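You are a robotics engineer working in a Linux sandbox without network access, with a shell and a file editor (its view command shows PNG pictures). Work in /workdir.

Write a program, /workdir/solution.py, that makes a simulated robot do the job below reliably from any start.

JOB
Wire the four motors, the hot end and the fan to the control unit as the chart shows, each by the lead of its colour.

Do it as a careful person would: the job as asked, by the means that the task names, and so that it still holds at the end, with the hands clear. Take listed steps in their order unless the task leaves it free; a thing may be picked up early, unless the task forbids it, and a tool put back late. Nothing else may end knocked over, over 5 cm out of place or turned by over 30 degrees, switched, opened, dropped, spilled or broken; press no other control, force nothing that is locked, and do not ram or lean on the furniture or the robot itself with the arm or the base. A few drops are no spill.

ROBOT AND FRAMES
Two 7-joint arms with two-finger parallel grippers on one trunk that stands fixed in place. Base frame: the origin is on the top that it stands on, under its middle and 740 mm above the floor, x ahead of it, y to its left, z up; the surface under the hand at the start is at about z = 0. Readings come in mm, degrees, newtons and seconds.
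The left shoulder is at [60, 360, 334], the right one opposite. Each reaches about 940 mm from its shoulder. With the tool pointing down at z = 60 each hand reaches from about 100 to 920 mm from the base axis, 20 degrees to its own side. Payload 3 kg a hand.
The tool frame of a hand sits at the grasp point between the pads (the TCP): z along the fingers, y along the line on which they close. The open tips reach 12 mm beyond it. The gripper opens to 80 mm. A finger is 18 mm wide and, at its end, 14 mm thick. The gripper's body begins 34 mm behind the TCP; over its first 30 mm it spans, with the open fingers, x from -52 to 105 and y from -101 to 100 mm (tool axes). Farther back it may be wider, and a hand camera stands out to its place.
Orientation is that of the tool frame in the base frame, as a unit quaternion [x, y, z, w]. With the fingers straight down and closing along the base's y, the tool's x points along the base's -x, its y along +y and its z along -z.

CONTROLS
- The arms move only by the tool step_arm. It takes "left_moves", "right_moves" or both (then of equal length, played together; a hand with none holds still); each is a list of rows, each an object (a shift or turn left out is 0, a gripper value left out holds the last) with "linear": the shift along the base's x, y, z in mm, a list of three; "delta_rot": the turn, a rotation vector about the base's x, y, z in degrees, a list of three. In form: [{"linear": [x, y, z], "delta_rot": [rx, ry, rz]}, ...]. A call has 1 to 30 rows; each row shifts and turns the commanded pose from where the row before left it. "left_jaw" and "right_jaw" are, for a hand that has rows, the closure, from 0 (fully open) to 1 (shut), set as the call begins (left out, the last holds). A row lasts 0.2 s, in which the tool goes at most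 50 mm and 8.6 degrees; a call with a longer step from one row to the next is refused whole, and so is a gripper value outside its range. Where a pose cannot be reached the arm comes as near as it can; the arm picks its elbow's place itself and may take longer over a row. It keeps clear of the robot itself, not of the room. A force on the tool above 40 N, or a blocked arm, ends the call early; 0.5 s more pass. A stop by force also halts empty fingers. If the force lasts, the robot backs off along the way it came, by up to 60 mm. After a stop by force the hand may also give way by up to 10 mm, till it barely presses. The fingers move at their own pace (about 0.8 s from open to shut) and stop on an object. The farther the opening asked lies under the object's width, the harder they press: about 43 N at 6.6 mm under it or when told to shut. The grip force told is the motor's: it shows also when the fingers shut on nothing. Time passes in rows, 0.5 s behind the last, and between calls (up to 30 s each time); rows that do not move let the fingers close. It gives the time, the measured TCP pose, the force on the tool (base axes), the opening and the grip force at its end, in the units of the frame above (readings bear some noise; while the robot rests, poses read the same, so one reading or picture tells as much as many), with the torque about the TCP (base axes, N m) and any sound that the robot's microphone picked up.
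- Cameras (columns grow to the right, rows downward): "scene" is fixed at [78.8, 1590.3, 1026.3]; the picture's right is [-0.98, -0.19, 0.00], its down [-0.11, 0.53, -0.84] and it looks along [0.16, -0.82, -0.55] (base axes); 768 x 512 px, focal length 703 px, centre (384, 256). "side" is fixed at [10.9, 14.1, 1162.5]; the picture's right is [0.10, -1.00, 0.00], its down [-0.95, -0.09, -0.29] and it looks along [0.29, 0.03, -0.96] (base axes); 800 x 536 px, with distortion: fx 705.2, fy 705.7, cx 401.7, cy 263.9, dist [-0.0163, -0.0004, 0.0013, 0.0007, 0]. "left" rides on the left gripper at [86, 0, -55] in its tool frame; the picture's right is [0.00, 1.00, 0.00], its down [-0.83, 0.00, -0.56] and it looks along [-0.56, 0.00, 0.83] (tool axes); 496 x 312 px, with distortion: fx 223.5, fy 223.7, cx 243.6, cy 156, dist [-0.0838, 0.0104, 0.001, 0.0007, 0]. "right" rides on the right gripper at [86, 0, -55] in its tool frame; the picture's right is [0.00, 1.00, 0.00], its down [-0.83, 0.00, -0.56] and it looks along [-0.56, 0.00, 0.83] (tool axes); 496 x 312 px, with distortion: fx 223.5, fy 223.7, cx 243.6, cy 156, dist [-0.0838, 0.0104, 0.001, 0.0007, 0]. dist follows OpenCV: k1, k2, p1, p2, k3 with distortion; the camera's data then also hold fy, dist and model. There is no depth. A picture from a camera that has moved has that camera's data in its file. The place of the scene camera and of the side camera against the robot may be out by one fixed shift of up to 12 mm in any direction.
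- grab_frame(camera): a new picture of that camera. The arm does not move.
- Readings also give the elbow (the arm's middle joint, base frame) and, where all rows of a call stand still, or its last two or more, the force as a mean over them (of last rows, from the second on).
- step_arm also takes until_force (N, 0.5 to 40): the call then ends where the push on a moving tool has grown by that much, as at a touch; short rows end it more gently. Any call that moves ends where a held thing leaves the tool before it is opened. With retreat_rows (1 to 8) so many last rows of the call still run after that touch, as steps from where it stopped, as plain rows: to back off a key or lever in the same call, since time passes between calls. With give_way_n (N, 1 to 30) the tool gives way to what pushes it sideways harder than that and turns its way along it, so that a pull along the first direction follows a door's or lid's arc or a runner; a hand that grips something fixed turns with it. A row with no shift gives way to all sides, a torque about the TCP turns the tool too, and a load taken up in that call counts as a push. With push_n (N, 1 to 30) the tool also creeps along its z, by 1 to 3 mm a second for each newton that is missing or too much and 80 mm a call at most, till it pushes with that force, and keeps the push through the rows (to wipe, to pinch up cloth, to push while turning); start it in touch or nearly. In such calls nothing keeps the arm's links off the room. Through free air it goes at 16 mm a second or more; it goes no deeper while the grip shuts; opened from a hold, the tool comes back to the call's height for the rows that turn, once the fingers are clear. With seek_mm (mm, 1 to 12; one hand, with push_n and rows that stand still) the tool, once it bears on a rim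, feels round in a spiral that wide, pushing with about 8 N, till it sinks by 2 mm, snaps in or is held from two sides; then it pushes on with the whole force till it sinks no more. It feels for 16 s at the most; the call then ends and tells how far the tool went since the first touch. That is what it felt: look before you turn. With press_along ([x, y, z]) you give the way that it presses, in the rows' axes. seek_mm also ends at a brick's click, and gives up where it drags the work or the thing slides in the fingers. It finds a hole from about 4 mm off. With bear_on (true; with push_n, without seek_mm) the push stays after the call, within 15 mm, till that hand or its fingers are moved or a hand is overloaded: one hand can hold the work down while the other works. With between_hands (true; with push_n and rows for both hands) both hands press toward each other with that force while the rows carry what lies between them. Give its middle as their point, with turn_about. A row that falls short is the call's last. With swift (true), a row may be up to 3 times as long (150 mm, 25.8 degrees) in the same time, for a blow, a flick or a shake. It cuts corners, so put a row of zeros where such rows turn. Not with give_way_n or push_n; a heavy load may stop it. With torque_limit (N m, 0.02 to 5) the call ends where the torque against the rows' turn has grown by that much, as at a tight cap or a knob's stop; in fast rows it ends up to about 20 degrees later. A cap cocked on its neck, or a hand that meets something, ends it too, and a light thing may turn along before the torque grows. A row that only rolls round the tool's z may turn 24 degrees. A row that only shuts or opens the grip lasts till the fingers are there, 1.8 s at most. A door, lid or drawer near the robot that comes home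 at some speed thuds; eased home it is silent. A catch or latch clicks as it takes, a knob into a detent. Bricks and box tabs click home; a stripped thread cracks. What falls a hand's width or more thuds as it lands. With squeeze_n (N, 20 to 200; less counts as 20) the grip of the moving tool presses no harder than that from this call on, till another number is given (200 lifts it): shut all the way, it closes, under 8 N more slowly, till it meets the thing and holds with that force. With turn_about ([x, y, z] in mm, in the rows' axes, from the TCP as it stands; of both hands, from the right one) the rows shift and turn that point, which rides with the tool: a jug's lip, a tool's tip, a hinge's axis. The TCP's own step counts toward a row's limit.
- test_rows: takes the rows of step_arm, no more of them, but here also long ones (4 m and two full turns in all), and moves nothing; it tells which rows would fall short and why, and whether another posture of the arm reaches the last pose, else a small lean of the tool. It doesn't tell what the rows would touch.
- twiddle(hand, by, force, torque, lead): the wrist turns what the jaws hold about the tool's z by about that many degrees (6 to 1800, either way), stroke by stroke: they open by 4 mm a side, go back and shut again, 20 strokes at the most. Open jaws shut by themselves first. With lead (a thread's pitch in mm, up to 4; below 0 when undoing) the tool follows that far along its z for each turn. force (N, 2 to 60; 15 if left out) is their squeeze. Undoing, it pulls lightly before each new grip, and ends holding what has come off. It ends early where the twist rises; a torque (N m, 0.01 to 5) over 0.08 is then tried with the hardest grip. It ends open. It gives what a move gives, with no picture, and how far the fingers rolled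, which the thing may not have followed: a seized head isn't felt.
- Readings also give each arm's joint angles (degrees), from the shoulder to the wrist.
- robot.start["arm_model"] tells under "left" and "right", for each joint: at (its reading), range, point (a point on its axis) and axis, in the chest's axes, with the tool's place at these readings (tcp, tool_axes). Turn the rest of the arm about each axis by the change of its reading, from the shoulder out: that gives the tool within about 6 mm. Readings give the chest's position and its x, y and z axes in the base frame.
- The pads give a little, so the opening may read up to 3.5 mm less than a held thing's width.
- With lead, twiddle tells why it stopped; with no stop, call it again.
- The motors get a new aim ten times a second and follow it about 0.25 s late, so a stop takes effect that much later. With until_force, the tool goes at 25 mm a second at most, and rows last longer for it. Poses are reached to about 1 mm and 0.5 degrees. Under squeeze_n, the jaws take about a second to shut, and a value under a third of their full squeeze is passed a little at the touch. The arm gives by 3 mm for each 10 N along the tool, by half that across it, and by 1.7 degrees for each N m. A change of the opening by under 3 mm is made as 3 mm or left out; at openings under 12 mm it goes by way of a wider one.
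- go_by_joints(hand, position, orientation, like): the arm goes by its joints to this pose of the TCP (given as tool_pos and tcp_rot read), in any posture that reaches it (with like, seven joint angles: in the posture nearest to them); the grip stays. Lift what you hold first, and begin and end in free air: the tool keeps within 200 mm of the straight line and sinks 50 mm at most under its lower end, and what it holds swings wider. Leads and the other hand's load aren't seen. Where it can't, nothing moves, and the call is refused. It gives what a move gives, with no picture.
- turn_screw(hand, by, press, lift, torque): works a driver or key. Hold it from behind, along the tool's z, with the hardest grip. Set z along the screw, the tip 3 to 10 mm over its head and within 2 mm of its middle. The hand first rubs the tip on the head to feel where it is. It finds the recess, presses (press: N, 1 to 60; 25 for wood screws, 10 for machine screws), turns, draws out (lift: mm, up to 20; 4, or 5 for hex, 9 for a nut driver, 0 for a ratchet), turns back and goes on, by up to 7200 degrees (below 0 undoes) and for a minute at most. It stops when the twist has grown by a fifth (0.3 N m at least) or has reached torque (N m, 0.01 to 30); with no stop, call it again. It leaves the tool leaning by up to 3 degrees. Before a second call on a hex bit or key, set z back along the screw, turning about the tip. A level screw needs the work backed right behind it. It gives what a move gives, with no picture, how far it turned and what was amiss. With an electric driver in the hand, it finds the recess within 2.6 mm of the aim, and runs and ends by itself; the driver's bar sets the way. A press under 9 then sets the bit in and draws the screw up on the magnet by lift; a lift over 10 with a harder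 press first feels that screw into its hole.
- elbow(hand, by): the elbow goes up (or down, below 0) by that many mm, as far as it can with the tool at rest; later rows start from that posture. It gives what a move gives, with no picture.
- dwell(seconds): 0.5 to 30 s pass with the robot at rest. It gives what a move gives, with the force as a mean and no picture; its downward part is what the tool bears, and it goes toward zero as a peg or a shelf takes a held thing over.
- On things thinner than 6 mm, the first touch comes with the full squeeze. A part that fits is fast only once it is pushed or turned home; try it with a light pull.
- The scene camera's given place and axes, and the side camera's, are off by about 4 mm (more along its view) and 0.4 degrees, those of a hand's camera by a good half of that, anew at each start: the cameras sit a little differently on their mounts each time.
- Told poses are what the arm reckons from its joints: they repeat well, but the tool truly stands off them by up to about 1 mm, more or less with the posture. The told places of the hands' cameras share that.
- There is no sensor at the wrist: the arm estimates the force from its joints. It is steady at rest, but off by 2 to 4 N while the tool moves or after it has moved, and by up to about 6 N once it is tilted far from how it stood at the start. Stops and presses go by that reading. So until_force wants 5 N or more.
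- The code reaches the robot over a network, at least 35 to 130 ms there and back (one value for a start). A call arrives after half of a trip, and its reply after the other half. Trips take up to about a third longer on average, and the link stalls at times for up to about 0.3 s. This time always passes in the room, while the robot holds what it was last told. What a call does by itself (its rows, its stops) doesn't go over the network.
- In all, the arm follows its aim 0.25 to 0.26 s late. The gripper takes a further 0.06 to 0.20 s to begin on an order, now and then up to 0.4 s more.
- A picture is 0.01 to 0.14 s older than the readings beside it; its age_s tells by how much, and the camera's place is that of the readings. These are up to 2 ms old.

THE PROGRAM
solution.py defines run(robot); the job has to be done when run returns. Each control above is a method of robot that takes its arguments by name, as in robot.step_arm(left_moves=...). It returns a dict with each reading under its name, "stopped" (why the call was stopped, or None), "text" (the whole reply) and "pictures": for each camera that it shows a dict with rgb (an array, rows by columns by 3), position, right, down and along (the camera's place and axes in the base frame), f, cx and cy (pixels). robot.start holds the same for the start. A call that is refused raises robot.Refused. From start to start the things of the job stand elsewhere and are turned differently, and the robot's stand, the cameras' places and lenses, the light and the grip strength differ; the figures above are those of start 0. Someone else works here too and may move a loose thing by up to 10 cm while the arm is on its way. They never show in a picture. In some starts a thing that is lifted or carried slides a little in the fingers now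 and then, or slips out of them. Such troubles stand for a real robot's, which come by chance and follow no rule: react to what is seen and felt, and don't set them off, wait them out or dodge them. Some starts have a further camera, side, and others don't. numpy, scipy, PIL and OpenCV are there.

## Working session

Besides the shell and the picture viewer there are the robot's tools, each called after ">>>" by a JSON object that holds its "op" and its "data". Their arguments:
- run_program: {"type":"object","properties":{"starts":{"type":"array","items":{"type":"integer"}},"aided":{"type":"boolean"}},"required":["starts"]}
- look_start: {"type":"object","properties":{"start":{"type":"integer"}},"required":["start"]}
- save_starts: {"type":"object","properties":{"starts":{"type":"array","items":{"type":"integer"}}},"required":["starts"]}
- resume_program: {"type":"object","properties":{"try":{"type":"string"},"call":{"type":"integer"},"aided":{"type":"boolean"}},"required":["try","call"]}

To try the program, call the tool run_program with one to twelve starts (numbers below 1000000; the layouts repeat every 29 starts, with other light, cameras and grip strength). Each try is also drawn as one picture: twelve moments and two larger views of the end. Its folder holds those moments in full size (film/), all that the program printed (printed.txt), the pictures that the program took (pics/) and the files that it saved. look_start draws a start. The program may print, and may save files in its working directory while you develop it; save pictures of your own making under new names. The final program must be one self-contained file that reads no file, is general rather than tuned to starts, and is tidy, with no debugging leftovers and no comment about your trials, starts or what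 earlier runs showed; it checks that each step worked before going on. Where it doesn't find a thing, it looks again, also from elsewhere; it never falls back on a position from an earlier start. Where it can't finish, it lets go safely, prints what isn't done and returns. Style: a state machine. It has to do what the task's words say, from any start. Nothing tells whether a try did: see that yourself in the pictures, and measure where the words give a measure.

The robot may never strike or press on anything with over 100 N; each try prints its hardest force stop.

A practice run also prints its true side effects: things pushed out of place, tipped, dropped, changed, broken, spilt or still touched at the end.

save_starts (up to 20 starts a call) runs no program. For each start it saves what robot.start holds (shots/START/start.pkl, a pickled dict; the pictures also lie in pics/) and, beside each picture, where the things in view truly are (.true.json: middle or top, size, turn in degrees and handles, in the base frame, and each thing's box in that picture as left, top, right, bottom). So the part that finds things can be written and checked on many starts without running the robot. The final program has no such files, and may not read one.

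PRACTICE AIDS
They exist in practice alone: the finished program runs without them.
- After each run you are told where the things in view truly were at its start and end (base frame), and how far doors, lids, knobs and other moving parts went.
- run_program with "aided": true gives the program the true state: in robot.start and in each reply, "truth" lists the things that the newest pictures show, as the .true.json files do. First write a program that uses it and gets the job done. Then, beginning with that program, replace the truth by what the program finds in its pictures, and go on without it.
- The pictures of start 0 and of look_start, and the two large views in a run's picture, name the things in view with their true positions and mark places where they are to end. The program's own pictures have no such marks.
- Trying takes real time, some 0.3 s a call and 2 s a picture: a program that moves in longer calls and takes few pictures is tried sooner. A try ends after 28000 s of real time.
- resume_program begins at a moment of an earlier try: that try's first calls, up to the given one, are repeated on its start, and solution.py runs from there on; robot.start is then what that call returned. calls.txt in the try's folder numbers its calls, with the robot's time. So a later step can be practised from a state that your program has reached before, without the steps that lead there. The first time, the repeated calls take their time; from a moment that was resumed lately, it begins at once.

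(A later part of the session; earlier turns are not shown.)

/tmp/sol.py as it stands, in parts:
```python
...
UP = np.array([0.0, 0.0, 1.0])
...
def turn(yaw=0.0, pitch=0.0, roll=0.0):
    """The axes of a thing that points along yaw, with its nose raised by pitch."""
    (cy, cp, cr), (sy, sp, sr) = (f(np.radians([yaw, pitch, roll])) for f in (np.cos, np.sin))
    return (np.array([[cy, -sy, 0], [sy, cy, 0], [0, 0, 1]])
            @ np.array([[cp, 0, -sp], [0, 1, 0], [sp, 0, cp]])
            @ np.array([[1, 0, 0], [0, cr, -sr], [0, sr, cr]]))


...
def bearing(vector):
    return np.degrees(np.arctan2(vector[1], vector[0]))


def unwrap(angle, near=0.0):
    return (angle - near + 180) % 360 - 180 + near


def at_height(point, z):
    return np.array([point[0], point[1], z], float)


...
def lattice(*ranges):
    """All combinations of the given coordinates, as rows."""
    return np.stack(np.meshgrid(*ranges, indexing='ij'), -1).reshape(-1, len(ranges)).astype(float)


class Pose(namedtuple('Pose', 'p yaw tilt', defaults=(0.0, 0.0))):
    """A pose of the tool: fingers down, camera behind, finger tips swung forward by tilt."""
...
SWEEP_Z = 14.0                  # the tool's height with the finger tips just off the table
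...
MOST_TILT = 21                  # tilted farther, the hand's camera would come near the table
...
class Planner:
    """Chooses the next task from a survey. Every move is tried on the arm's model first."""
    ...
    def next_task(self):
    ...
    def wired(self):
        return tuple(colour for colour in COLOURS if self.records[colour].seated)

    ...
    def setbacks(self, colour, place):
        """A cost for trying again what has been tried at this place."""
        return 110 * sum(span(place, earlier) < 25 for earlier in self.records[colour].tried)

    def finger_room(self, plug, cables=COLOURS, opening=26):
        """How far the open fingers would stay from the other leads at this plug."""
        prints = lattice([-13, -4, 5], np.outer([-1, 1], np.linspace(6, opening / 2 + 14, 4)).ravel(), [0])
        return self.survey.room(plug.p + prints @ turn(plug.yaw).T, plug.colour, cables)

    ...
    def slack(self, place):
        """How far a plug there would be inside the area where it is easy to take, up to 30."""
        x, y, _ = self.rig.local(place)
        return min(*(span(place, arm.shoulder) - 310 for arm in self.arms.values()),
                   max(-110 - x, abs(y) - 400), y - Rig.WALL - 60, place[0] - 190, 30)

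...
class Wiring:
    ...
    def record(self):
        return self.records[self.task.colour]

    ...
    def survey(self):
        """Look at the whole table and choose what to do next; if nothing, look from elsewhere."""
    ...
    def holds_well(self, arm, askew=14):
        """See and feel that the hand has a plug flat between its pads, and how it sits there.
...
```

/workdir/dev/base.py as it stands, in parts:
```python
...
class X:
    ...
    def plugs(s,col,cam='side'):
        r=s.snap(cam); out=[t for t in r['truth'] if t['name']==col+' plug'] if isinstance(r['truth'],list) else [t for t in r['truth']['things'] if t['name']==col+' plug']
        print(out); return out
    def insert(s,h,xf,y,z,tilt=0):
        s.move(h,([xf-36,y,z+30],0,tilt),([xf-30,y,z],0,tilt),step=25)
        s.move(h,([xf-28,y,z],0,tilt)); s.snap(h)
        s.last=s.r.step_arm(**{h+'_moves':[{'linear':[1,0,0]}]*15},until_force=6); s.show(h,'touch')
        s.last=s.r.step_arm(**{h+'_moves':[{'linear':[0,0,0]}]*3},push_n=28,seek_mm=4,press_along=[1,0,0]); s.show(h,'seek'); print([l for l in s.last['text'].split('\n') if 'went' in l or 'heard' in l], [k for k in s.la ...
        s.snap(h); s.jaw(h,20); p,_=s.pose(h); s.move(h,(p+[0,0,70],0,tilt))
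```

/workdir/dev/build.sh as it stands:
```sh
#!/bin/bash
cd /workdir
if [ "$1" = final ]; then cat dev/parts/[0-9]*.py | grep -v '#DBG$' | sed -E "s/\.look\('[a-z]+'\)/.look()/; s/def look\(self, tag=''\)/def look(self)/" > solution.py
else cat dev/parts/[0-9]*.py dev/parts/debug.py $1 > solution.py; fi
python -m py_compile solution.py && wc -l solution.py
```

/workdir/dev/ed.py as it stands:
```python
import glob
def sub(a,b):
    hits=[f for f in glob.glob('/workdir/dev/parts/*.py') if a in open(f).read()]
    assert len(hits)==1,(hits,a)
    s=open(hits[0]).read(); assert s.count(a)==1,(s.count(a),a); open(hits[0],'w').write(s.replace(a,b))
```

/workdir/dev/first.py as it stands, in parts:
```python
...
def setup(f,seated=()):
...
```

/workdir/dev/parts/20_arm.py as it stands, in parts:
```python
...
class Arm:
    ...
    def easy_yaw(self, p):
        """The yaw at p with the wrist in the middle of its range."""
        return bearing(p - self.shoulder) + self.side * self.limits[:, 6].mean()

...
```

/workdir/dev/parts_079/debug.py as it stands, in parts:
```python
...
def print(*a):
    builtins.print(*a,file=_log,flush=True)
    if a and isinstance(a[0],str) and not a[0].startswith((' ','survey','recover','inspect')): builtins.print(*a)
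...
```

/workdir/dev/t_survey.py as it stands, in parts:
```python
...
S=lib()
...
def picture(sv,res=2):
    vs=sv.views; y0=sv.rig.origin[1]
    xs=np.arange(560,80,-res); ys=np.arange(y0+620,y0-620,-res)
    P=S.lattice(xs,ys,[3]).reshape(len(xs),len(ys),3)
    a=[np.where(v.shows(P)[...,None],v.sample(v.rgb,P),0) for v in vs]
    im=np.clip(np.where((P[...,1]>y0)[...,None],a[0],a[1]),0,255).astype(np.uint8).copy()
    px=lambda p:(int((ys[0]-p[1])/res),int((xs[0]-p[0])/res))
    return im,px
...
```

```bash
cd /workdir; cat dev/parts/30_view.py dev/parts/32_fit.py dev/parts/34_plugs.py dev/parts/36_survey.py
```

```text
# --------------------------------------------------------------------------- seeing

class View:
    """A hand camera's picture, white-balanced, and the map from the room into it."""

    def __init__(self, picture, shift=0.0):
        self.origin = np.array(picture['position']) + shift
        self.axes = np.array([picture['right'], picture['down'], picture['along']])
        self.focus = np.array([picture['f'], picture.get('fy', picture['f'])])
        self.centre = np.array([picture['cx'], picture['cy']])
        self.dist = picture.get('dist', [0] * 5)
        rgb = picture['rgb'].astype(np.float32) + 1
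        pixels = rgb[::4, ::4].reshape(-1, 3)
        grey = pixels[(pixels.min(1) > 0.7 * pixels.max(1)) & (pixels.max(1) < 240)]
        cast = np.median(grey / grey.mean(1, keepdims=True), axis=0) if len(grey) else 1
        self.rgb = (rgb / cast).astype(np.float32)
        self.white = self.rgb.min(2)
        hue = cv2.cvtColor(self.rgb / 255, cv2.COLOR_RGB2HSV)[..., 0]
        off = abs(unwrap(hue - np.array([wire.hue for wire in CHART.values()])[:, None, None]))
        strength = np.clip((self.rgb.max(2) - self.white) / (self.rgb.max(2) + 20) - 0.1, 0, 1)
        self.tints = dict(zip(COLOURS, ((off == off.min(0)) * (off < 25) * strength).astype(np.float32)))
        # Glare shifts the hue of a plug's band, so bands are matched more loosely than cables.
        self.bands = dict(zip(COLOURS, ((off < 38) * strength).astype(np.float32)))
        self.size = np.array(self.white.shape[::-1])
        self.finger_row = self.centre[1] + 0.26 * self.focus[1]

    def project(self, points):
        local = (points - self.origin) @ self.axes.T
        depth = np.maximum(local[..., 2], 1e-3)
        x, y = (np.clip(local[..., k] / depth, -1.8, 1.8) for k in (0, 1))
        k1, k2, p1, p2, k3 = self.dist
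        r2 = x * x + y * y
        gain = 1 + r2 * (k1 + r2 * (k2 + r2 * k3))
        bent = np.stack([x * gain + 2 * p1 * x * y + p2 * (r2 + 2 * x * x),
                         y * gain + p1 * (r2 + 2 * y * y) + 2 * p2 * x * y], -1)
        return bent * self.focus + self.centre

    def shows(self, points):
        """Which points lie in the picture, clear of the part that the fingers may hide?"""
        pixel = self.project(points)
        return ((pixel > 2) & (pixel < [self.size[0] - 3, self.finger_row])).all(-1)

    def sample(self, image, points):
        """The image's values at a two-dimensional array of points in the room."""
        pixel = self.project(points).astype(np.float32)
        return cv2.remap(image, pixel[..., 0], pixel[..., 1], cv2.INTER_LINEAR, borderMode=cv2.BORDER_REPLICATE)


def spot_unit(view):
    """Find the control unit by its row of white labels. Gives (match from 0 to 1, Rig)."""
    cell, top = 2.0, 59.0
    x, y = np.meshgrid(np.arange(4, 70, cell), np.arange(-104, 105, cell), indexing='ij')
    labels = (abs(x - 21.5) < 11.5) & (abs(y) < 96) & (abs((y % 32) - 16) < 15)
    template = cv2.GaussianBlur(labels.astype(np.float32), (0, 0), 0.8)
    xs, ys = np.arange(-250, 250, cell), np.arange(-450, 450, cell)
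    grid = lattice(xs, ys, [top]).reshape(len(xs), len(ys), 3)
    best = (0.0, None)
    for yaw in range(-12, 13, 2):
        points = grid @ turn(yaw).T + at_height(view.origin, 0)
        flat = np.where(view.shows(points), view.sample(view.white, points), 120).astype(np.float32)
        match = cv2.matchTemplate(flat, template, cv2.TM_CCOEFF_NORMED)
        row, column = np.unravel_index(match.argmax(), match.shape)
        if match[row, column] > best[0]:
            origin = points[row, column] - turn(yaw) @ [x[0, 0], y[0, 0], 0]
            best = (float(match[row, column]), Rig(origin[0], origin[1], yaw))
    return best


def edges(*lines):
    """Points along lines, each given as (one end, other end, the way to its bright side)."""
    points, ways = [], []
    for start, end, way in lines:
        count = max(2, int(np.linalg.norm(np.subtract(end, start)) / 1.5))
        points += list(np.linspace(start, end, count))
        ways += [way] * count
    return np.array([points, ways], float)


def mirrored(model):
    """An edge model together with its mirror image in y."""
    return np.concatenate([model, model * [1, -1, 1]], axis=1)


def edge_match(view, image, model, places, axes, blur, scale=40.0):
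    """How well the model's edges show in the image, for each of many poses of the model.
    In a colour image any change counts, whichever side is the brighter."""
    points = places[:, None] + model[0] @ axes.transpose(0, 2, 1)
    ways = model[1] @ axes.transpose(0, 2, 1)
    rays = points - view.origin
    distance = np.linalg.norm(rays, axis=2, keepdims=True)
    across = np.sqrt(np.maximum(1 - ((rays * ways).sum(2, keepdims=True) / distance) ** 2, 0.1))
    step = ways * blur * distance / view.focus[0] / across
    rise = view.sample(image, points + step) - view.sample(image, points - step)
    if rise.ndim == 3:
        rise = np.linalg.norm(rise, axis=2)
    return (rise / (abs(rise) + scale)).mean(1)


def search(score, guess, spread, rounds=12, count=300):
    """Maximise score(candidates, blur) near guess, from a coarse blur to a fine one."""
    random = np.random.default_rng(0)
    mean, scatter = np.array(guess, float), np.diag(np.square(spread))
    for blur in np.geomspace(3.0, 0.9, rounds):
        candidates = random.multivariate_normal(mean, scatter, count)
        best = candidates[np.argsort(score(candidates, blur))[-count // 8:]]
        mean, scatter = best.mean(0), 0.85 * np.cov(best.T) + 0.3 * scatter
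    return mean, float(score(mean[None], 1.2)[0])


def fit_mount(shots):
    """How far a hand's camera sits off its told place, in the tool frame. It is judged by the
    pads of the wide open jaws in shots (view, the tool's place, the tool's axes)."""
    y = 40 + 9.3
    pads = mirrored(edges(([9, y, -4], [9, y, 9], [0, 1, 0]),
                          ([8, y - 1, -5], [-8, y - 1, -5], [0, 1, 0]),
                          ([9, y - 8, 10.3], [9, y - 1, 10.3], [0, 0, 1])))

    def score(shifts, blur):
        return np.mean([edge_match(view, view.white, pads, tcp - shifts @ axes.T, axes[None], blur)
                        for view, tcp, axes in shots], axis=0)

    guesses = lattice([-3, 3], [0], [-3, 3])
    return max((search(score, guess, [2.5, 2.5, 2.5]) for guess in guesses), key=lambda found: found[1])[0]


def turns(yaws, pitches=0.0, rolls=0.0):
    """As turn, for arrays of angles."""
    angles = np.stack(np.broadcast_arrays(yaws, -pitches, rolls), -1)
    return Rotation.from_euler('ZYX', angles, degrees=True).as_matrix()


def fit_rig(views, rig):
    """Refine the rig's place on the rims of the empty sockets. Gives (match, Rig)."""
    rims = []
    for wire in CHART.values():
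        y, z = wire.tongue / 2 + 0.8, 3.0
        rim = mirrored(edges(([0, y, 1 - z], [0, y, z - 1], [0, 1, 0]), ([0, 1, z], [0, y - 1, z], [0, 0, 1]),
                             ([0, 1, -z], [0, y - 1, -z], [0, 0, -1]),
                             ([0, 11, -7], [0, 11, 7], [0, -1, 0])))
        rims += [rim + [[[0, place, SOCKET_Z]], [[0, 0, 0]]] for place in (wire.device, wire.unit)]
    rims = np.concatenate(rims, axis=1)
    seen = [rims[:, view.shows(rig.world(rims[0])) & (abs(rig.local(view.origin)[1] - rims[0, :, 1]) < 130)]
            for view in views]

    def score(poses, blur):
        return np.mean([edge_match(view, view.white, model, poses * [1, 1, 0], turns(poses[:, 2]), blur)
                        for view, model in zip(views, seen)], axis=0)

    place, match = search(score, [*rig.origin[:2], rig.yaw], [3, 4, 1])
    return match, Rig(*place)


Plug = namedtuple('Plug', 'colour p yaw match pitch roll', defaults=(0.0, 0.0))
PLUG_OUTLINE = lattice(np.arange(-12, 21, 4), [-8, 0, 8], [0])


def evenly(signs):
    """A mean over the last axis that is low where any one of the signs is missing."""
    return np.exp(np.log(np.clip(signs, 0.01, 1)).mean(-1))


def distinct(plugs):
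    """The best of these sightings first, without repeats of the same plug."""
    kept = []
    for plug in sorted(plugs, key=lambda plug: -plug.match):
        if all(span(plug.p, other.p) > (28 if plug.colour == other.colour else 12) for other in kept):
            kept.append(plug)
    return kept


def spot_plugs(view, middle, reach, colours=COLOURS):
    """Plugs on the table within reach (x, y) of middle: a pale body, a band, a cable behind."""
    xs, ys = (np.arange(m - r - 30, m + r + 30) for m, r in zip(middle, reach))
    tops = lattice(xs, ys, [2 * PLUG_Z]).reshape(len(xs), len(ys), 3)
    white = view.sample(view.white, tops)
    shown = view.shows(tops)
    pale = cv2.dilate(cv2.blur(white, (7, 7)), np.ones((15, 15))) > 1.12 * cv2.blur(white, (61, 61))
    usable = np.zeros_like(pale)
    usable[30:-30:2, 30:-30:2] = (pale & ndimage.minimum_filter(shown, 21))[30:-30:2, 30:-30:2]
    yaws = np.arange(-180, 180, 10.0)
    spin = turns(yaws)[:, :2, :2]

    def probe(image, cells, points):
        """The image at points given from the band's middle, for every cell and yaw."""
        offsets = np.rint(np.einsum('aij,pj->api', spin, points)).astype(int)
        return image[cells[:, 0, None, None] + offsets[..., 0], cells[:, 1, None, None] + offsets[..., 1]]

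    plugs = []
    for colour in colours:
        stripe = view.sample(view.bands[colour], tops)
        tint = cv2.dilate(view.sample(view.tints[colour], tops), np.ones((5, 5)))
        cells = np.argwhere(usable & (stripe > 0.06))
        if not len(cells):
            continue
        table = np.median(probe(white, cells, lattice([0, 8, 16, 24], [-15, 15])), axis=2, keepdims=True)
        body = evenly(probe(white, cells, np.vstack([lattice([8, 13], [-5, 0, 5]), [[18, 0], [23, 0]]])) / table - 1)
        band = evenly(probe(stripe, cells, lattice([0], [-6, -2, 2, 6]))
                      - probe(stripe, cells, lattice([8], [-6, -2, 2, 6])).mean(2, keepdims=True))
        cable = evenly(probe(tint, cells, lattice([-12, -17, -22], [0])))
        runs_on = probe(tint, cells, np.array([22 * ahead(a)[:2] for a in range(-110, 111, 20)])).max(2)
        match = np.cbrt(body * band * cable) * (cable > 0.04) * (1 - 0.5 * np.minimum(runs_on / cable, 1))
        while match.max() > 0.1:
            cell, way = np.unravel_index(match.argmax(), match.shape)
            p = at_height(tops[tuple(cells[cell])], PLUG_Z) + 6.5 * ahead(yaws[way])
            plugs.append(Plug(colour, p, yaws[way], float(match.max())))
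            match[np.hypot(*(cells - cells[cell]).T) < 26] = 0
    return distinct(plugs)


def spot_again(view, plug, period=360):
    """A plug as a closer view shows it, or None. With a period of 180 it may point either way."""
    for seen in spot_plugs(view, plug.p[:2], (25, 25), [plug.colour]):
        slant = (seen.yaw - plug.yaw + 90) % period - 90
        if abs(slant) < 40:
            return seen._replace(yaw=plug.yaw + slant)
    return None


def spot_cable(view, place):
    """A place on a lead, moved sideways to where a view from behind shows the lead; or None."""
    shifts = np.arange(-14, 15.0)
    points = place.p + lattice(np.arange(-8, 9, 2), shifts, [0]).reshape(-1, len(shifts), 3) @ turn(place.yaw).T
    profile = view.sample(view.tints[place.colour], points).mean(0)
    if profile.max() < 0.08:
        return None
    return place._replace(p=place.p + np.average(shifts, weights=profile ** 2) * ahead(place.yaw + 90))


# A plug's edges in its own frame, as seen from behind and above: the pale body's and the band's.
BODY_EDGES = mirrored(edges(
    ([-9.7, 0.8, 5.5], [-9.7, 7, 5.5], [-1, 0, 0]), ([-3.1, 0.8, 5.5], [-3.1, 7, 5.5], [1, 0, 0]),
    ([-1, 8, 5.5], [11, 8, 5.5], [0, -1, 0]), ([-12, 8, -4.5], [-12, 8, 4.5], [0, -1, 0]),
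    ([-12, 4, -5.3], [-12, 7.1, -5.3], [0, 0, 1]), ([-12, 4.5, -5.3], [-12, 6.5, -5.3], [0, 0, 1]),
    ([19.1, 0.4, 1.8], [19.1, 3.5, 1.8], [-1, 0, 0]), ([19.1, 1, 1.8], [19.1, 3, 1.8], [-1, 0, 0])))
BAND_EDGES = mirrored(edges(
    ([-9.5, 0.8, 5.5], [-9.5, 7, 5.5], [1, 0, 0]), ([-3.2, 0.8, 5.5], [-3.2, 7, 5.5], [-1, 0, 0]),
    ([-9, 8.1, 5.5], [-4, 8.1, 5.5], [0, -1, 0]), ([-19, 3.1, 0], [-13, 3.1, 0], [0, -1, 0])))


def plug_match(view, colour, places, axes, blur):
    return (0.6 * edge_match(view, view.white, BODY_EDGES, places, axes, blur)
            + 0.4 * edge_match(view, view.bands[colour], BAND_EDGES, places, axes, blur, scale=0.15))


def fit_plug(views, plug, shape=(1, 1, 1)):
    """Refine a plug's pose from views taken behind and above it. If it does not seem to lie
    flat, try the shape that it has when it stands on its edge."""
    def score(poses, blur):
        axes, rise = turns(*poses[:, 3:].T) * shape, poses[:, 2] - PLUG_Z * shape[2]
        lean = np.square(poses[:, 4:] / 75).sum(1) + np.square(rise / np.where(rise < 0, 15, 50))
        return np.mean([plug_match(view, plug.colour, poses[:, :3], axes, blur) for view in views], 0) - lean

    found, match = search(score, [*plug.p, plug.yaw, 0, 0], [2.5, 2.5, 1.5, 6, 6, 6], rounds=16)
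    fits = [Plug(plug.colour, found[:3], found[3], match, *found[4:])]
    if match < 0.45 and shape[1] == 1:
        fits.append(fit_plug(views, plug, shape=(1, 11 / 16, 16 / 11)))
    return max(fits, key=lambda fit: fit.match)


def most_beyond(image, sense):
    """For each pixel, the image's highest value in an arc a little below (1) or above (-1) it."""
    down, right = np.mgrid[-21:22, -21:22]
    reach = np.hypot(down, right)
    arc = (reach > 14) & (reach < 21.5) & (sense * down > 0.42 * reach)
    return cv2.dilate(image, arc.astype(np.uint8), borderValue=0)


def leans(plug):
    """Does a bend in its cable keep this hanging plug from pointing down?"""
    return abs(plug.pitch + 90) > 22


def spot_hanging(views, plug):
    """The band of a plug that hangs near this one: where all views show the lead's colour ending thickly."""
    shifts = np.arange(-110, 111, 2.5)
    places = plug.p + lattice(shifts, shifts, shifts).reshape(-1, len(shifts), 3)
    signs = []
    for view in views:
        blob = cv2.GaussianBlur(view.bands[plug.colour], (0, 0), 2.2)
        ends = (blob - most_beyond(blob, 1)) * np.minimum(most_beyond(view.tints[plug.colour], -1) / 0.2, 1)
        signs.append(view.sample(ends, places) * view.shows(places))
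    return places.reshape(-1, 3)[evenly(np.stack(signs, -1)).argmax()]


# A hanging plug with its corner at +y, +z towards the camera: the band round two faces, the
# outline for each width of tongue, and the sleeve and the cable as they show from straight above.
ACROSS = np.array([0, 0.82, -0.57])
RING_EDGES = edges(*(((x, y0, z0), (x, y1, z1), (way, 0, 0)) for x, way in [(-9.6, 1), (-3.2, -1)]
                     for y0, z0, y1, z1 in [(-6.5, 5.6, 7.5, 5.6), (8.1, 4.5, 8.1, -2)]),
                   *(((-8.5, y, z), (-4.5, y, z), -np.sign(y) * ACROSS) for y, z in [(-8.1, 5.6), (8.1, -5.6)] * 4))
OUTLINE_EDGES = {
    tongue: edges(((11, -7, 5.5), (11, 7, 5.5), (1, 0, 0)), ((11, 8, 4.5), (11, 8, -4.5), (1, 0, 0)),
                  *(((x0, side * y, -side * z), (x1, side * y, -side * z), ACROSS)
                    for x0, x1, y, z in [(-1, 11, 8, 5.5), (14, 18.5, tongue / 2, 2)] for side in (-1, 1)))
    for tongue in (8, 12)}
STEM_EDGES = mirrored(edges(([-19, 3.1, 0], [-14, 3.1, 0], [0, -1, 0]), ([-30, 2, 0], [-22, 2, 0], [0, -1, 0])))


def fit_hanging(views, plug):
    """Refine a hanging plug's pose. It may be twisted any way, and lean to a side as well."""
    def match(view, places, axes, blur):
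        band, rays = view.bands[plug.colour], view.origin - places
        cornered = axes * np.where(np.einsum('nij,ni->nj', axes, rays) * [0, 1, 1] < 0, -1, 1)[:, None]
        sideways = np.cross(rays, axes[..., 0])
        facing = np.stack([axes[..., 0], sideways / np.linalg.norm(sideways, axis=1)[:, None], 0 * rays], -1)
        return (0.7 * edge_match(view, band, RING_EDGES, places, cornered, blur, scale=0.4)
                + 0.3 * edge_match(view, band, STEM_EDGES, places, facing, blur, scale=0.4)
                + 0.42 * edge_match(view, view.rgb, OUTLINE_EDGES[CHART[plug.colour].tongue], places, cornered, blur))

    def score(poses, blur):
        axes = turns(poses[:, 3], poses[:, 4]) @ turns(poses[:, 5])
        doubt = 0.015 * np.tanh(np.square((poses[:, 4:] - [-90, 0]) / 20)).sum(1)
        return np.mean([match(view, poses[:, :3], axes, blur) for view in views], 0) - doubt

    found, match = search(score, [*plug.p, plug.yaw, plug.pitch, plug.roll], [3, 3, 2, 15, 12, 12], rounds=18)
    return Plug(plug.colour, found[:3], found[3], match, *found[4:])


def find_hanging(views, expected):
    """A hanging plug, as expected or else twisted, or leaning on a bent cable."""
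    band = spot_hanging(views, expected)

    def fit(yaw, pitch):
        return fit_hanging(views, expected._replace(p=band + 6.4 * turn(yaw, pitch)[:, 0], yaw=yaw, pitch=pitch))

    plug = fit(expected.yaw, expected.pitch)
    if leans(expected):
        plug = max(plug, fit_hanging(views, expected), key=lambda plug: plug.match)
    for twist, lean in [(-55, 0), (55, 0), *product((-45, 0, 45, 90), (-50, 50))]:
        if lean and plug.match > 0.55:
            break
        other = fit(expected.yaw + twist, lean - 90)
        plug = other if other.match > plug.match + 0.02 else plug
    return plug


def fit_seated(view, colour, seat, yaw):
    """A plug at its socket, found by how far it stands out and how it is cocked."""
    poses = lattice(np.arange(-12, 2, 0.5), np.arange(-2, 2.1, 0.5), [-1.5, -0.5], [-4, -2, 0, 2, 4])
    places = seat + poses[:, :3] @ turn(yaw).T
    matches = plug_match(view, colour, places, turns(yaw + poses[:, 3]), 1.2)
    return Plug(colour, places[matches.argmax()], yaw, matches.max())


# What shows of a plug between the pads: the band's edges, and the two ends against the room.
HELD_BAND = mirrored(edges(([-9.6, 0.7, 5.5], [-9.6, 6.5, 5.5], [1, 0, 0]), ([-3.2, 0.7, 5.5], [-3.2, 6.5, 5.5], [-1, 0, 0]),
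                           ([-17, 3.1, 0], [-13, 3.4, 0], [0, -1, 0])))
HELD_ENDS = mirrored(edges(([-12, 4, -5.3], [-12, 7, -5.3], [0, 0, 1]), ([-12, 4.7, -5.3], [-12, 6.3, -5.3], [0, 0, 1]),
                           ([11.8, 4.6, 5.5], [11.8, 6.8, 5.5], [1, 0, 0]), ([19.1, 0.5, 1.8], [19.1, 3, 1.8], [1, 0, 0])))


def fit_held(view, held, tcp, frame):
    """A held plug's pose in the hand's upright frame (x ahead, z up), from the last one known.
    One picture tells little about the depth, so the plug is taken to have kept that."""
    ray = (tcp + frame @ held.p - view.origin) @ frame
    ray /= np.linalg.norm(ray)

    def score(poses, blur):
        places, axes = tcp + poses[:, :3] @ frame.T, frame @ turns(poses[:, 3], poses[:, 4])
        doubt = (np.square([(poses[:, :3] - held.p) @ ray / 8, poses[:, 1] / 12, poses[:, 3] / 40]).sum(0)
                 + 0.06 * np.tanh(abs(poses[:, 4] - held.pitch) / 8))
        return (0.6 * edge_match(view, view.bands[held.colour], HELD_BAND, places, axes, blur, scale=0.15)
                + 0.4 * edge_match(view, view.rgb, HELD_ENDS, places, axes, blur) - doubt)

    found, match = search(score, [*held.p, 0, held.pitch], [2.5, 0.7, 2.5, 1.5, 7], rounds=18, count=400)
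    return Plug(held.colour, found[:3], found[3], match, found[4])


class Survey:
    """The leads as overview pictures show them: cables as points, loose plugs, seated plugs."""

    def __init__(self, views, rig, seated):
        self.views, self.rig = views, rig
        xs, ys = np.arange(-390, 160, 2.0), np.arange(-610, 611, 2.0)
        local = lattice(xs, ys, [3]).reshape(len(xs), len(ys), 3)
        grid = rig.world(local)
        ranges = np.array([np.where(view.shows(grid), np.linalg.norm(grid - view.origin, axis=2), np.inf)
                           for view in views])
        table = np.isfinite(ranges.min(0)) & ((local[..., 0] < -4) | (abs(local[..., 1]) > rig.HALF_LENGTH + 10))
        tints = np.array([np.choose(ranges.argmin(0), [view.sample(view.tints[colour], grid) for view in views])
                          for colour in COLOURS])
        self.cables, self.breaks, self.obstacles = {}, {}, {}
        for colour, tint in zip(COLOURS, tints):
            pieces, _ = ndimage.label(table & (tint > 0.1) & (tint == tints.max(0)), np.ones((3, 3)))
            lengths = np.array([0] + [2 * np.hypot(*pieces[box].shape) for box in ndimage.find_objects(pieces)])
            cable = lengths[pieces] > 14
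            eyes = np.array([view.origin for view in views])[ranges.argmin(0)[cable]]
            self.cables[colour] = self.raised(grid[cable], eyes, [end for end in ENDS if (colour, end) in seated], colour)
            self.breaks[colour] = max((lengths > 32).sum() - 1, 0)      # where other leads lie over it
        sightings = distinct([plug for view in views
                              for plug in spot_plugs(view, (rig.origin[0] - 130, view.origin[1]), (250, 400))
                              if plug.match > 0.17 and not self.is_at_socket(view, plug)])
        self.plugs = {colour: [plug for plug in sightings if plug.colour == colour][:3] for colour in COLOURS}

    def raised(self, points, eyes, ends, colour):
        """A cable's points, slid up along their lines of sight where it rises to a socket."""
        for end in ends:
            distance = np.linalg.norm((points - self.rig.seat(colour, end))[:, :2], axis=1)
            z = np.maximum(np.interp(distance, [45, 130], [SOCKET_Z, 0]), points[:, 2])
            points = eyes + (points - eyes) * ((eyes[:, 2] - z) / (eyes[:, 2] - points[:, 2]))[:, None]
        return points

    def is_at_socket(self, view, plug):
        """Is this sighting a plug in one of its sockets, mistaken for one on the table?"""
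        raised = view.origin + (plug.p - view.origin) * (view.origin[2] - SOCKET_Z) / (view.origin[2] - PLUG_Z)
        return abs(unwrap(plug.yaw - self.rig.yaw)) < 40 and any(
            span(raised, self.rig.seat(plug.colour, end)) < 14 for end in ENDS)

    def shows_empty(self, colour, end):
        """Is the place in front of this socket in view, without the band of its plug?"""
        shifts = lattice(np.arange(-4, 5), np.arange(-4, 5), [0])[:, None]
        band = self.rig.seat(colour, end) + (shifts + lattice([-6.4], [-5, 0, 5], [PLUG_Z])) @ self.rig.axes.T
        return max((view.sample(view.bands[colour], band).min(1).max()
                    for view in self.views if view.shows(band).all()), default=1) < 0.16

    def stations(self, colour, start, distances):
        """Follow a cable from start. Gives (distance, the place there as a plug that points back)."""
        points = np.vstack([start, self.cables[colour]])
        tree = cKDTree(points[:, :2])
        along = dijkstra(tree.sparse_distance_matrix(tree, 22), indices=0)
        for distance in distances:
            near, far = (points[abs(along - distance - offset) < 4] for offset in (-8, 8))
            if len(near) and len(far):
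                near, far = near.mean(0), far.mean(0)
                yield distance, Plug(colour, (near + far) / 2, bearing(near - far), 1)

    def room(self, points, colour, cables=COLOURS):
        """The distance, up to 60, from the points to the other leads' plugs and to these of their cables."""
        if (colour, cables) not in self.obstacles:
            things = [np.full((1, 3), 1e4)]
            for other in COLOURS:
                if other != colour:
                    things += [plug.p + PLUG_OUTLINE @ turn(plug.yaw).T for plug in self.plugs[other]]
                    things += [self.cables[other]] * (other in cables)
            self.obstacles[colour, cables] = cKDTree(np.vstack(things)[:, :2])
        return min(60.0, self.obstacles[colour, cables].query(np.reshape(points, (-1, 3))[:, :2])[0].min())
```

```bash
cd /workdir; cat dev/parts/debug.py dev/first.py dev/sumr.sh dev/lg.sh dev/svs.py dev/pv.py dev/data.py; dev/lg.sh 081_start898 "options\|plan\|Setback\|plug " 200 | head -60
```

```text
import pickle, time
_n=[0]; _t0=time.time()
np.set_printoptions(precision=1,suppress=True,linewidth=220,legacy='1.25')
def dump(arm, r, tag):
    d={'pic':r['pictures'][arm.name],'truth':r.get('truth'),'hand':arm.name,'tag':tag,'mount':arm.mount,'rig':arm.rig and (*arm.rig.origin[:2],arm.rig.yaw),
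       'state':{k:v for k,v in arm.reading.items() if k not in('pictures','truth','arm_model')}}
    pickle.dump(d,open(f'd{_n[0]:03d}_{tag}.pkl','wb')); _n[0]+=1
def show(arm,tag):
    l=arm.reading; p=arm.pose
    print('   ',tag,p.p,round(p.yaw,1),round(p.tilt,1),'F',arm.read('ft_force'),'w',arm.read('width'),(l['stopped'] or '')[:50],l.get('heard',''))
def log(job,name):
    if max(a.reading['time_s'] for a in job.arms.values())>1500 and job.setbacks<job.MOST_SETBACKS and name=='survey': job.setbacks=job.MOST_SETBACKS; raise Setback('debug time limit')
    if name in('survey','recover','finish','inspect'): print(name,'t',max(a.reading['time_s'] for a in job.arms.values()),'real',round(time.time()-_t0),'d',_n[0],'seated',len(job.seated))
import builtins
_log=open('log.txt','w')
def print(*a):
    builtins.print(*a,file=_log,flush=True)
    if a and isinstance(a[0],str) and not a[0].startswith((' ','survey','recover','inspect')): builtins.print(*a)
def why(self,poses,margin=4.0,j=None):
    j=self.posture(poses[0]) if j is None else j; last=j
    if j is None: return ('start',poses[0])
    for pose in [poses[0]]+self.steps(poses[0],poses[1:],45):
        j=self.follow(j,pose)
        if j is None: return ('ik',pose.p.round(),round(pose.yaw),round(pose.tilt),round(span(pose.p,self.shoulder)),last.round())
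        if not self.is_free(j,margin):
            nb=self.neighbour; self.neighbour=np.zeros((0,4)); k=self.is_free(j,margin); self.neighbour=nb
            return ('other arm' if k else 'hit',self.rig.local(pose.p).round(),round(pose.yaw),round(pose.tilt),self.rig.local(self.chain(j)[2][3]).round(),j.round())
        last=j
# first survey of every layout, with arms ready for planning
import sys,re,glob; sys.path.insert(0,'dev')
from t_survey import *
def files():
    have={}
    for f in sorted(glob.glob('runs/*_start*/d008_survey.pkl')):
        if not glob.glob(f[:-15]+'d000_first.pkl'): continue
        s=int(re.search(r'start(\d+)',f).group(1)); d=pickle.load(open(f,'rb'))
        if 'mount' in d and d.get('rig'): have[s%29]=f
    return dict(sorted(have.items()))
def setup(f,seated=()):
    s=int(re.search(r'start(\d+)',f).group(1))%29; n=int(f[-14:-11])
    A=[pickle.load(open(g,'rb')) for g in (f,f[:-14]+f'{n+1:03d}_survey.pkl')]
    vs=[S.View(a['pic'],Rotation.from_quat(a['state'][a['hand']+'_tcp_rot']).as_matrix()@a['mount']) for a in A]
    class R: start=pickle.load(open(f'shots/{s}/start.pkl','rb'))
    job=S.Wiring(R); job.rig=rig=S.Rig(*A[1]['rig'])
    for c in seated: job.records[c].seated|=set(S.ENDS)
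    for a in job.arms.values():
        a.rig=rig; p=job.lookout(a); st=dict(A[1]['state']); 
        st.update({k:v for k,v in A[0]['state'].items() if k.startswith('left')}); a.reading=st
    for a in job.arms.values(): a.partner.neighbour=a.balls(a.posture(job.aside(a)))
    return job,S.Survey(vs,rig,job.seated)
if __name__=='__main__':
    ims=[];L=[]
    for s,f in files().items():
        job,sv=setup(f); im,px=picture(sv,2.6)
        ims.append(Image.fromarray(im).crop((20,20,450,175))); L.append(f'{s} y0={job.rig.origin[1]:.0f}')
    sheet(ims,'view/a.png',cols=4,labels=L)
#!/bin/bash
# one line a start: sumr.sh RUN
for d in /workdir/runs/$1_start*; do
  f=$d/log.txt
  echo "$(basename $d): $(grep '^finish' $f | cut -c8-60) | tasks $(grep -c '^  plan' $f) pinch $(grep -c '^  plan.* pinch' $f) sweep $(grep -c '^  plan.* sweep' $f) unplug $(grep -c unplugged $f) hang $(grep -c ' hang ' $f) turn $(grep -c ' turned ' $f) seek $(grep -c ' seek ' $f) press $(grep -c ' press ' $f) fb $(grep -c fallback $f) setbacks $(grep -c ^Setback $f) | $(tail -1 $f | cut -c1-50)"
done
#!/bin/bash
# compact log: lg.sh RUN_startS [grep pattern]
sed 's/Pose(p=array//g; s/array//g; s/stopped in row [0-9]* ([a-z]* hand): //; s/Grip(back=//; s/above=//; s/tilt=//g' /workdir/runs/$1/log.txt | sed 's/grasp \[[^]]*\] \[[^]]*\]/grasp/' | grep -v '^    open' | grep "${2:-.}" | cut -c1-${3:-150}
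# survey pictures of runs as top views:  svs.py "run:start:idx,idx ..." [res]
import sys,time; sys.path.insert(0,'dev')
from t_survey import *
def surveys(run,start):
    D=list(data(run,'survey',start)); out=[]
    for a,b in zip(D[::2],D[1::2]): out.append(([view(S,a),view(S,b)],S.Rig(*b['rig']),a['file'][-15:-11]))
    return out
if __name__=='__main__':
    res=float(sys.argv[2]) if len(sys.argv)>2 else 2.0
    ims=[];lab=[]
    for spec in sys.argv[1].split():
      run,start,idx=spec.split(':'); L=surveys(run,start)
      for i in eval(f'[{idx}]'):
        vs,rig,n=L[i]; sv=S.Survey(vs,rig,set()); im,px=picture(sv,res)
        for c in S.COLOURS:
            for p in sv.plugs[c]: cv2.line(im,px(p.p),px(p.p+40*S.ahead(p.yaw)),RGB[c],1)
        ims.append(Image.fromarray(im).crop((int(100/res),int(50/res),int(1140/res),int(490/res)))); lab.append(f'{start}: {i} {n}')
    sheet(ims,'view/a.png',cols=2 if res<2 else 3,labels=lab)
# raw pictures of a run: pv.py RUN_startS "i,j,k" [scale] [crop]
import sys,glob,pickle; sys.path.insert(0,'dev')
from sheet import *
fs=[glob.glob(f'runs/{sys.argv[1]}/d{i:03d}_*.pkl')[0] for i in eval(sys.argv[2])]
sc=float(sys.argv[3]) if len(sys.argv)>3 else 1; crop=eval(sys.argv[4]) if len(sys.argv)>4 else None
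ims=[Image.fromarray(pickle.load(open(f,'rb'))['pic']['rgb']) for f in fs]
w=(crop[2]-crop[0] if crop else 496)*sc
sheet(ims,'view/a.png',cols=max(1,min(len(ims),int(1560//w))),scale=sc,crop=crop,labels=[f.split('/')[-1][:-4] for f in fs])
import pickle,glob,sys,re,numpy as np,importlib.util
from scipy.spatial.transform import Rotation
sys.path.insert(0,'/workdir/dev')
from sheet import *
np.set_printoptions(precision=2,suppress=True,linewidth=200)
def lib():
    src=''.join(open(f).read() for f in sorted(glob.glob('/workdir/dev/parts/[0-9]*.py')))
    open('/tmp/sol.py','w').write(src)
    spec=importlib.util.spec_from_file_location('sol','/tmp/sol.py'); m=importlib.util.module_from_spec(spec); sys.modules['sol']=m; spec.loader.exec_module(m); return m
def data(run,tag='*',start='*'):
    for f in sorted(glob.glob(f'/workdir/runs/{run}_start{start}/d*_{tag}.pkl'),key=lambda f:(int(re.search(r'start(\d+)',f).group(1)),f)):
        d=pickle.load(open(f,'rb')); d['file']=f; d['start']=int(re.search(r'start(\d+)',f).group(1)); h=d['hand']; st=d['state']
        d['p']=np.array(st[h+'_tool_pos']); d['R']=Rotation.from_quat(st[h+'_tcp_rot']).as_matrix(); d['w']=st[h+'_width']
        yield d
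def things(d):
    t=d['truth']; return t['things'] if isinstance(t,dict) else t
_M={}
def mounts(S,run='011'):
    import collections,os
    R=collections.defaultdict(list)
    for d in data(run):
        if d['tag'] in('first','survey'): R[d['start'],d['hand']].append((S.View(d['pic']),d['p'],d['R']))
    for k,v in R.items(): _M[k]=S.fit_mount(v)
    return _M
def view(S,d): return S.View(d['pic'],d['R']@(d['mount'] if 'mount' in d else _M[d['start'],d['hand']]))
def cam(d):
    c=dict(d['pic']); c['position']=np.array(c['position'])+d['R']@_M[d['start'],d['hand']]; return c
  options [(-284, 'green', 'l', 'sweep_'), (2, 'green', 'r', 'pinch'), (106, 'yellow', 'r', 'pick'), (168, 'orange', 'r', 'pinch'), (176, 'green', 'r', 'pinch_'), (423, 'purple', 'r', 'pinch'), (563, 
  plan left green sweep_ -284 None None 14.0 0
  options [(-102, 'green', 'l', 'sweep_'), (106, 'yellow', 'r', 'pick'), (168, 'orange', 'r', 'pinch'), (435, 'blue', 'l', 'pick_'), (552, 'purple', 'r', 'pinch'), (712, 'blue', 'l', 'pick'), (1015, '
  plan left green sweep_ -102 None None 14.0 -30
  options [(106, 'yellow', 'r', 'pick'), (155, 'green', 'l', 'sweep_'), (168, 'orange', 'r', 'pinch'), (422, 'purple', 'r', 'pinch'), (433, 'blue', 'l', 'pick_'), (713, 'blue', 'l', 'pick'), (1015, 'r
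  plan right yellow pick 106 (([ 363., -637.]), -80) 2, 10.3, 0, opening=26, slant=0) 700 -90
  plug [ 365.8 -634.3    5.1] [-76.  -0.   0.] 0.71
  options [(154, 'green', 'l', 'sweep_'), (165, 'orange', 'r', 'pinch'), (367, 'purple', 'r', 'pinch'), (433, 'blue', 'l', 'pick_'), (713, 'blue', 'l', 'pick'), (1015, 'red', 'r', 'pick')]
  plan left green sweep_ 154 None None 14.0 0
  options [(85, 'red', 'r', 'pick'), (165, 'orange', 'r', 'pinch'), (367, 'purple', 'r', 'pinch'), (367, 'blue', 'l', 'sweep_'), (524, 'green', 'l', 'pick'), (584, 'blue', 'l', 'pick'), (1026, 'green'
  plan right red pick 85 (([231., 135.]), 80) 2, 10.3, 0, opening=26, slant=0) 700 -90
  plug [229.7 133.8   4.9] [77.  0.  0.] 0.66
  options [(165, 'orange', 'r', 'pinch'), (367, 'purple', 'r', 'pinch'), (367, 'blue', 'l', 'sweep_'), (464, 'blue', 'l', 'pick'), (524, 'green', 'l', 'pick'), (1026, 'green', 'l', 'sweep_')]
  plan right orange pinch 165 (([ 304., -565.]), -90) 0, 10.5, 0, opening=26, slant=0) 700 -90
  options [(177, 'purple', 'r', 'pinch'), (367, 'blue', 'l', 'sweep_'), (524, 'green', 'l', 'pick'), (584, 'blue', 'l', 'pick'), (1025, 'green', 'l', 'sweep_')]
  plan right purple pinch 177 (([ 334., -181.]), 70) 0, 10.5, 0, opening=26, slant=0) 700 -90
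  options [(367, 'blue', 'l', 'sweep_'), (464, 'blue', 'l', 'pick'), (525, 'green', 'l', 'pick'), (1026, 'green', 'l', 'sweep_')]
  plan left blue sweep_ 367 None None 14.0 0
  options [(459, 'blue', 'l', 'pick'), (518, 'green', 'l', 'pick'), (563, 'blue', 'l', 'sweep_'), (1022, 'green', 'l', 'sweep_')]
  plan left blue pick 459 (([286., -21.]), -110) 2, 11.5, 0, opening=26, slant=0) 700 90
  plug [288.4 -18.7   5. ] [-106.    0.   -1.] 0.69
Setback: the fingers came down on something at the blue plug
  options [(563, 'blue', 'l', 'sweep_'), (569, 'blue', 'l', 'pick'), (638, 'green', 'l', 'pick'), (1021, 'green', 'l', 'sweep_')]
  plan left blue sweep_ 563 None None 14.0 0
  options [(452, 'blue', 'l', 'pick'), (513, 'green', 'l', 'pick'), (754, 'blue', 'l', 'sweep_'), (1017, 'green', 'l', 'sweep_')]
  plan left blue pick 452 (([489., 291.]), 30) 2, 11.5, 0, opening=26, slant=0) 700 90
  plug [489.4 291.4   5.3] [36. -2. -0.] 0.6
Setback: the fingers came down on something at the blue plug
  options [(513, 'green', 'l', 'pick'), (562, 'blue', 'l', 'pick'), (755, 'blue', 'l', 'sweep_'), (1017, 'green', 'l', 'sweep_')]
  plan left green pick 513 (([306., -22.]), -130) 2, 11.5, 0, opening=26, slant=0) 700 90
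  plug [312.1 -22.5   4.3] [-115.    0.    1.] 0.64
Setback: the fingers came down on something at the green plug
  options [(562, 'blue', 'l', 'pick'), (635, 'green', 'l', 'pick'), (755, 'blue', 'l', 'sweep_'), (1016, 'green', 'l', 'sweep_')]
  plan left blue pick 562 (([489., 293.]), 30) 2, 11.5, 0, opening=26, slant=0) 700 90
  plug [489.6 291.9   5.4] [37. -2. -0.] 0.59
Setback: the fingers came down on something at the blue plug
  options [(562, 'blue', 'l', 'pick'), (623, 'green', 'l', 'pick'), (755, 'blue', 'l', 'sweep_'), (1017, 'green', 'l', 'sweep_')]
  plan left blue pick 562 (([294., -10.]), -130) 2, 11.5, 0, opening=26, slant=0) 700 90
  plug [298.7 -10.6   5.1] [-119.   -0.    0.] 0.72
Setback: the fingers came down on something at the blue plug
  options [(623, 'green', 'l', 'pick'), (672, 'blue', 'l', 'pick'), (755, 'blue', 'l', 'sweep_'), (1017, 'green', 'l', 'sweep_')]
  plan left green pick 623 (([306., -22.]), -130) 2, 11.5, 0, opening=26, slant=0) 700 90
  plug [312.2 -22.4   4.2] [-116.    0.    1.] 0.63
Setback: the fingers came down on something at the green plug
  options [(635, 'green', 'l', 'pick'), (672, 'blue', 'l', 'pick'), (755, 'blue', 'l', 'sweep_'), (1017, 'green', 'l', 'sweep_')]
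  plan left green pick 635 (([473., 303.]), 60) 2, 11.5, 0, opening=26, slant=0) 700 90
  plug [473.3 301.8   5.2] [54. -1.  0.] 0.66
Setback: the fingers came down on something at the green plug
  options [(671, 'blue', 'l', 'pick'), (733, 'green', 'l', 'pick'), (754, 'blue', 'l', 'sweep_'), (1016, 'green', 'l', 'sweep_')]
  plan left blue pick 671 (([294., -10.]), -130) 2, 11.5, 0, opening=26, slant=0) 700 90
  plug [298.5 -10.5   5.1] [-119.   -0.    1.] 0.7
Setback: the fingers came down on something at the blue plug
  options [(625, 'green', 'l', 'pick'), (672, 'blue', 'l', 'pick'), (755, 'blue', 'l', 'sweep_'), (1017, 'green', 'l', 'sweep_')]
  plan left green pick 625 (([473., 304.]), 60) 2, 11.5, 0, opening=26, slant=0) 700 90
  plug [473.3 301.8   5. ] [54. -0.  0.] 0.66
Setback: the fingers came down on something at the green plug
  options [(671, 'blue', 'l', 'pick'), (733, 'green', 'l', 'pick'), (754, 'blue', 'l', 'sweep_'), (1017, 'green', 'l', 'sweep_')]
  plan left blue pick 671 (([491., 293.]), 40) 2, 11.5, 0, opening=26, slant=0) 700 90
  plug [489.9 293.5   5.2] [41. -2. -1.] 0.61
Setback: the fingers came down on something at the blue plug
```

```bash
cd /workdir; ls runs/081_start898 | grep -E "high|low" | tail -12; python - <<'E'
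import sys; sys.path.insert(0,'dev')
from first import *
job,sv=setup('runs/081_start898/d074_survey.pkl',('red','yellow','orange','purple'))
for c in ('blue','green'):
    for p in sv.plugs[c]: print(c,p.p.round(),round(p.yaw),round(p.match,2))
im,px=picture(sv,1.0)
Image.fromarray(im).save('view/a.png'); print(im.shape)
E
```

```text
d214_high.pkl
d215_low.pkl
d218_high.pkl
d219_low.pkl
d222_high.pkl
d223_low.pkl
d226_high.pkl
d227_low.pkl
d230_high.pkl
d231_low.pkl
d234_high.pkl
d235_low.pkl
blue [489. 291.   6.] 30 0.44
blue [294. -11.   6.] -130 0.41
green [306. -21.   6.] -130 0.38
green [471. 303.   6.] 60 0.35
(480, 1240, 3)
```

View /workdir/view/a.png

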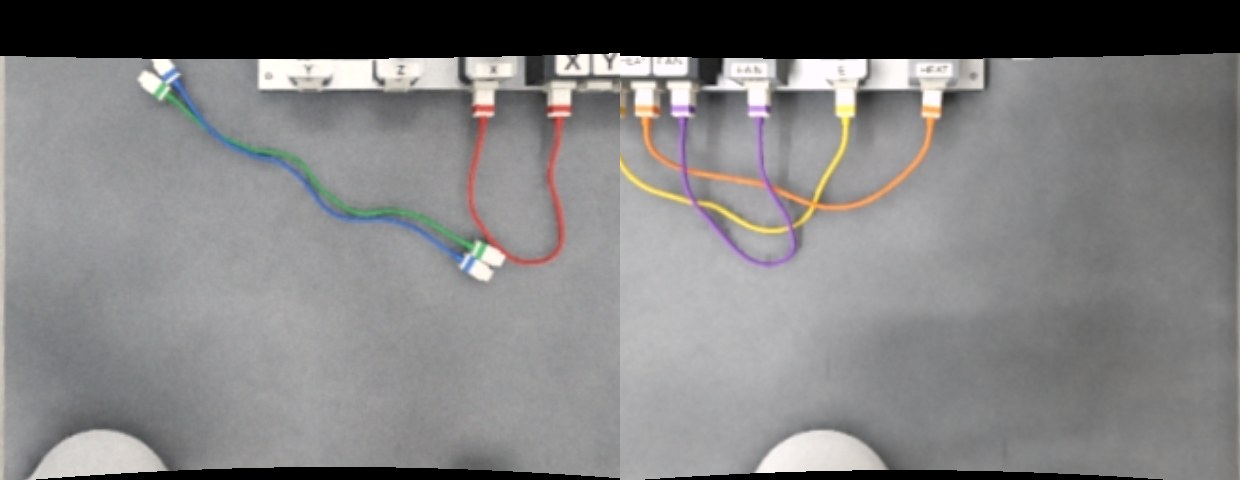

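```bash
cd /workdir; cp -r dev/parts dev/parts_081; cat > /tmp/e.py <<'E'
import sys; sys.path.insert(0,'/workdir/dev')
from ed import sub
sub("""#   'drag'    press on a plug and draw it along path
""","""#   'nudge'   push a plug back along path, to part it from one that lies beside it
#   'drag'    press on a plug and draw it along path
""")
sub("""                yield base + 330 + 200 * record.sweeps, push
""","""                yield base + 330 + 200 * record.sweeps, push
            nudge = self.pushing('nudge', colour, self.nudges(plugs))
            if nudge:
                yield base + 300 + 60 * record.sweeps, nudge
""")
sub("""    def drags(self, plugs):
""","""    def nudges(self, plugs):
        \"\"\"Strokes (cost, from, to) against the tongue of a plug that another one is too close to.\"\"\"
        for plug, side in product(plugs, (1, -1)):
            line = np.linspace([34, 11 * side, 0], [-25, 19 * side, 0], 8)
            prints = line[:, None] + lattice([-9, 0, 9], [-14, -7, 0, 7, 14], [0])
            line, prints = (at_height(plug.p, SWEEP_Z) + points @ turn(plug.yaw).T for points in (line, prints))
            if self.finger_room(plug, cables=()) < 3 and self.survey.room(prints[0], plug.colour) > 1.5:
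                room = self.survey.room(prints, plug.colour, cables=self.wired())
                if room > 1.5:
                    yield self.setbacks(plug.colour, line[0]) - 4 * min(room, 8) - self.slack(line[-1]), line[0], line[-1]

    def drags(self, plugs):
""")
sub("""            for yaw, tilt, margin in [(0, 0, 4), (0, 13, 4), (0, MOST_TILT, 2), (-30, 0, 2), (-90, 0, 4), (0, -22, 4)]:
                low = Pose(start + 0.14 * abs(tilt) * UP, self.rig.yaw + yaw * arm.side, tilt)
""","""            for yaw, tilt, margin in self.attitudes(kind, arm, start, end):
                low = Pose(start + 0.14 * abs(tilt) * UP, yaw, tilt)
""")
sub("""    def pushing(self, kind, colour, strokes):
""","""    def attitudes(self, kind, arm, start, end):
        \"\"\"How the hand may stand for a stroke, the best way first: (yaw, tilt, margin to the rig).\"\"\"
        if kind == 'nudge':
            return [(unwrap(bearing(way), arm.easy_yaw(start)), 0, 4) for way in (start - end, end - start)]
        return [(self.rig.yaw + yaw * arm.side, tilt, margin) for yaw, tilt, margin
                in [(0, 0, 4), (0, 13, 4), (0, MOST_TILT, 2), (-30, 0, 2), (-90, 0, 4), (0, -22, 4)]]

    def pushing(self, kind, colour, strokes):
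""")
sub("""        return {'pick': self.pick, 'pinch': self.pinch, 'unplug': self.unplug,
                'sweep': self.sweep, 'drag': self.drag, 'press': self.press}[self.task.kind]
""","""        return {'pick': self.pick, 'pinch': self.pinch, 'unplug': self.unplug, 'sweep': self.sweep,
                'nudge': self.sweep, 'drag': self.drag, 'press': self.press}[self.task.kind]
""")
sub("""Set the shut fingers down beside the cable and draw them over the table.""","""Set the shut fingers down beside the lead and draw them over the table.""")
sub("""    def holds_well(self, arm, askew=14):""","""    def holds_well(self, arm, askew):""")
sub("""        return self.carry if self.holds_well(arm) else self.give_up""","""        return self.carry if self.holds_well(arm, 8.5 + self.hand_overs) else self.give_up""")
E
python /tmp/e.py; python - <<'E'
import sys; sys.path.insert(0,'dev')
from first import *
job,sv=setup('runs/081_start898/d074_survey.pkl',('red','yellow','orange','purple'))
P=S.Planner(sv,job.arms,job.records)
for c in ('blue','green'):
    print(c,[(round(a),b.round(),e.round()) for a,b,e in P.nudges(sv.plugs[c][:2])])
t=P.next_task(); print(t.kind,t.arm.name,t.path)
E
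```

```text
blue [(-54, array([524., 299.,  14.]), array([477., 262.,  14.])), (-53, array([263., -30.,  14.]), array([295.,  20.,  14.]))]
green [(-62, array([479., 338.,  14.]), array([442., 291.,  14.]))]
  options [(324, 'blue', 'l', 'nudge_'), (354, 'blue', 'l', 'sweep_'), (387, 'green', 'l', 'nudge_'), (417, 'green', 'l', 'sweep_'), (452, 'blue', 'l', 'pick'), (513, 'green', 'l', 'pick')]
  plan left blue nudge_ 324 None None 14.0 -122
nudge left [Pose(p=array([263.33, -30.15, 124.  ]), yaw=np.float64(-122.27817419986901), tilt=0), Pose(p=array([263.33, -30.15,  42.  ]), yaw=np.float64(-122.27817419986901), tilt=0), Pose(p=array([263.33, -30.15,  14.  ]), yaw=np.float64(-122.27817419986901), tilt=0), Pose(p=array([295.12,  20.19,  14.  ]), yaw=np.float64(-122.27817419986901), tilt=0.0)]
```

```bash
cd /workdir; dev/build.sh
```

```text
1796 solution.py
```

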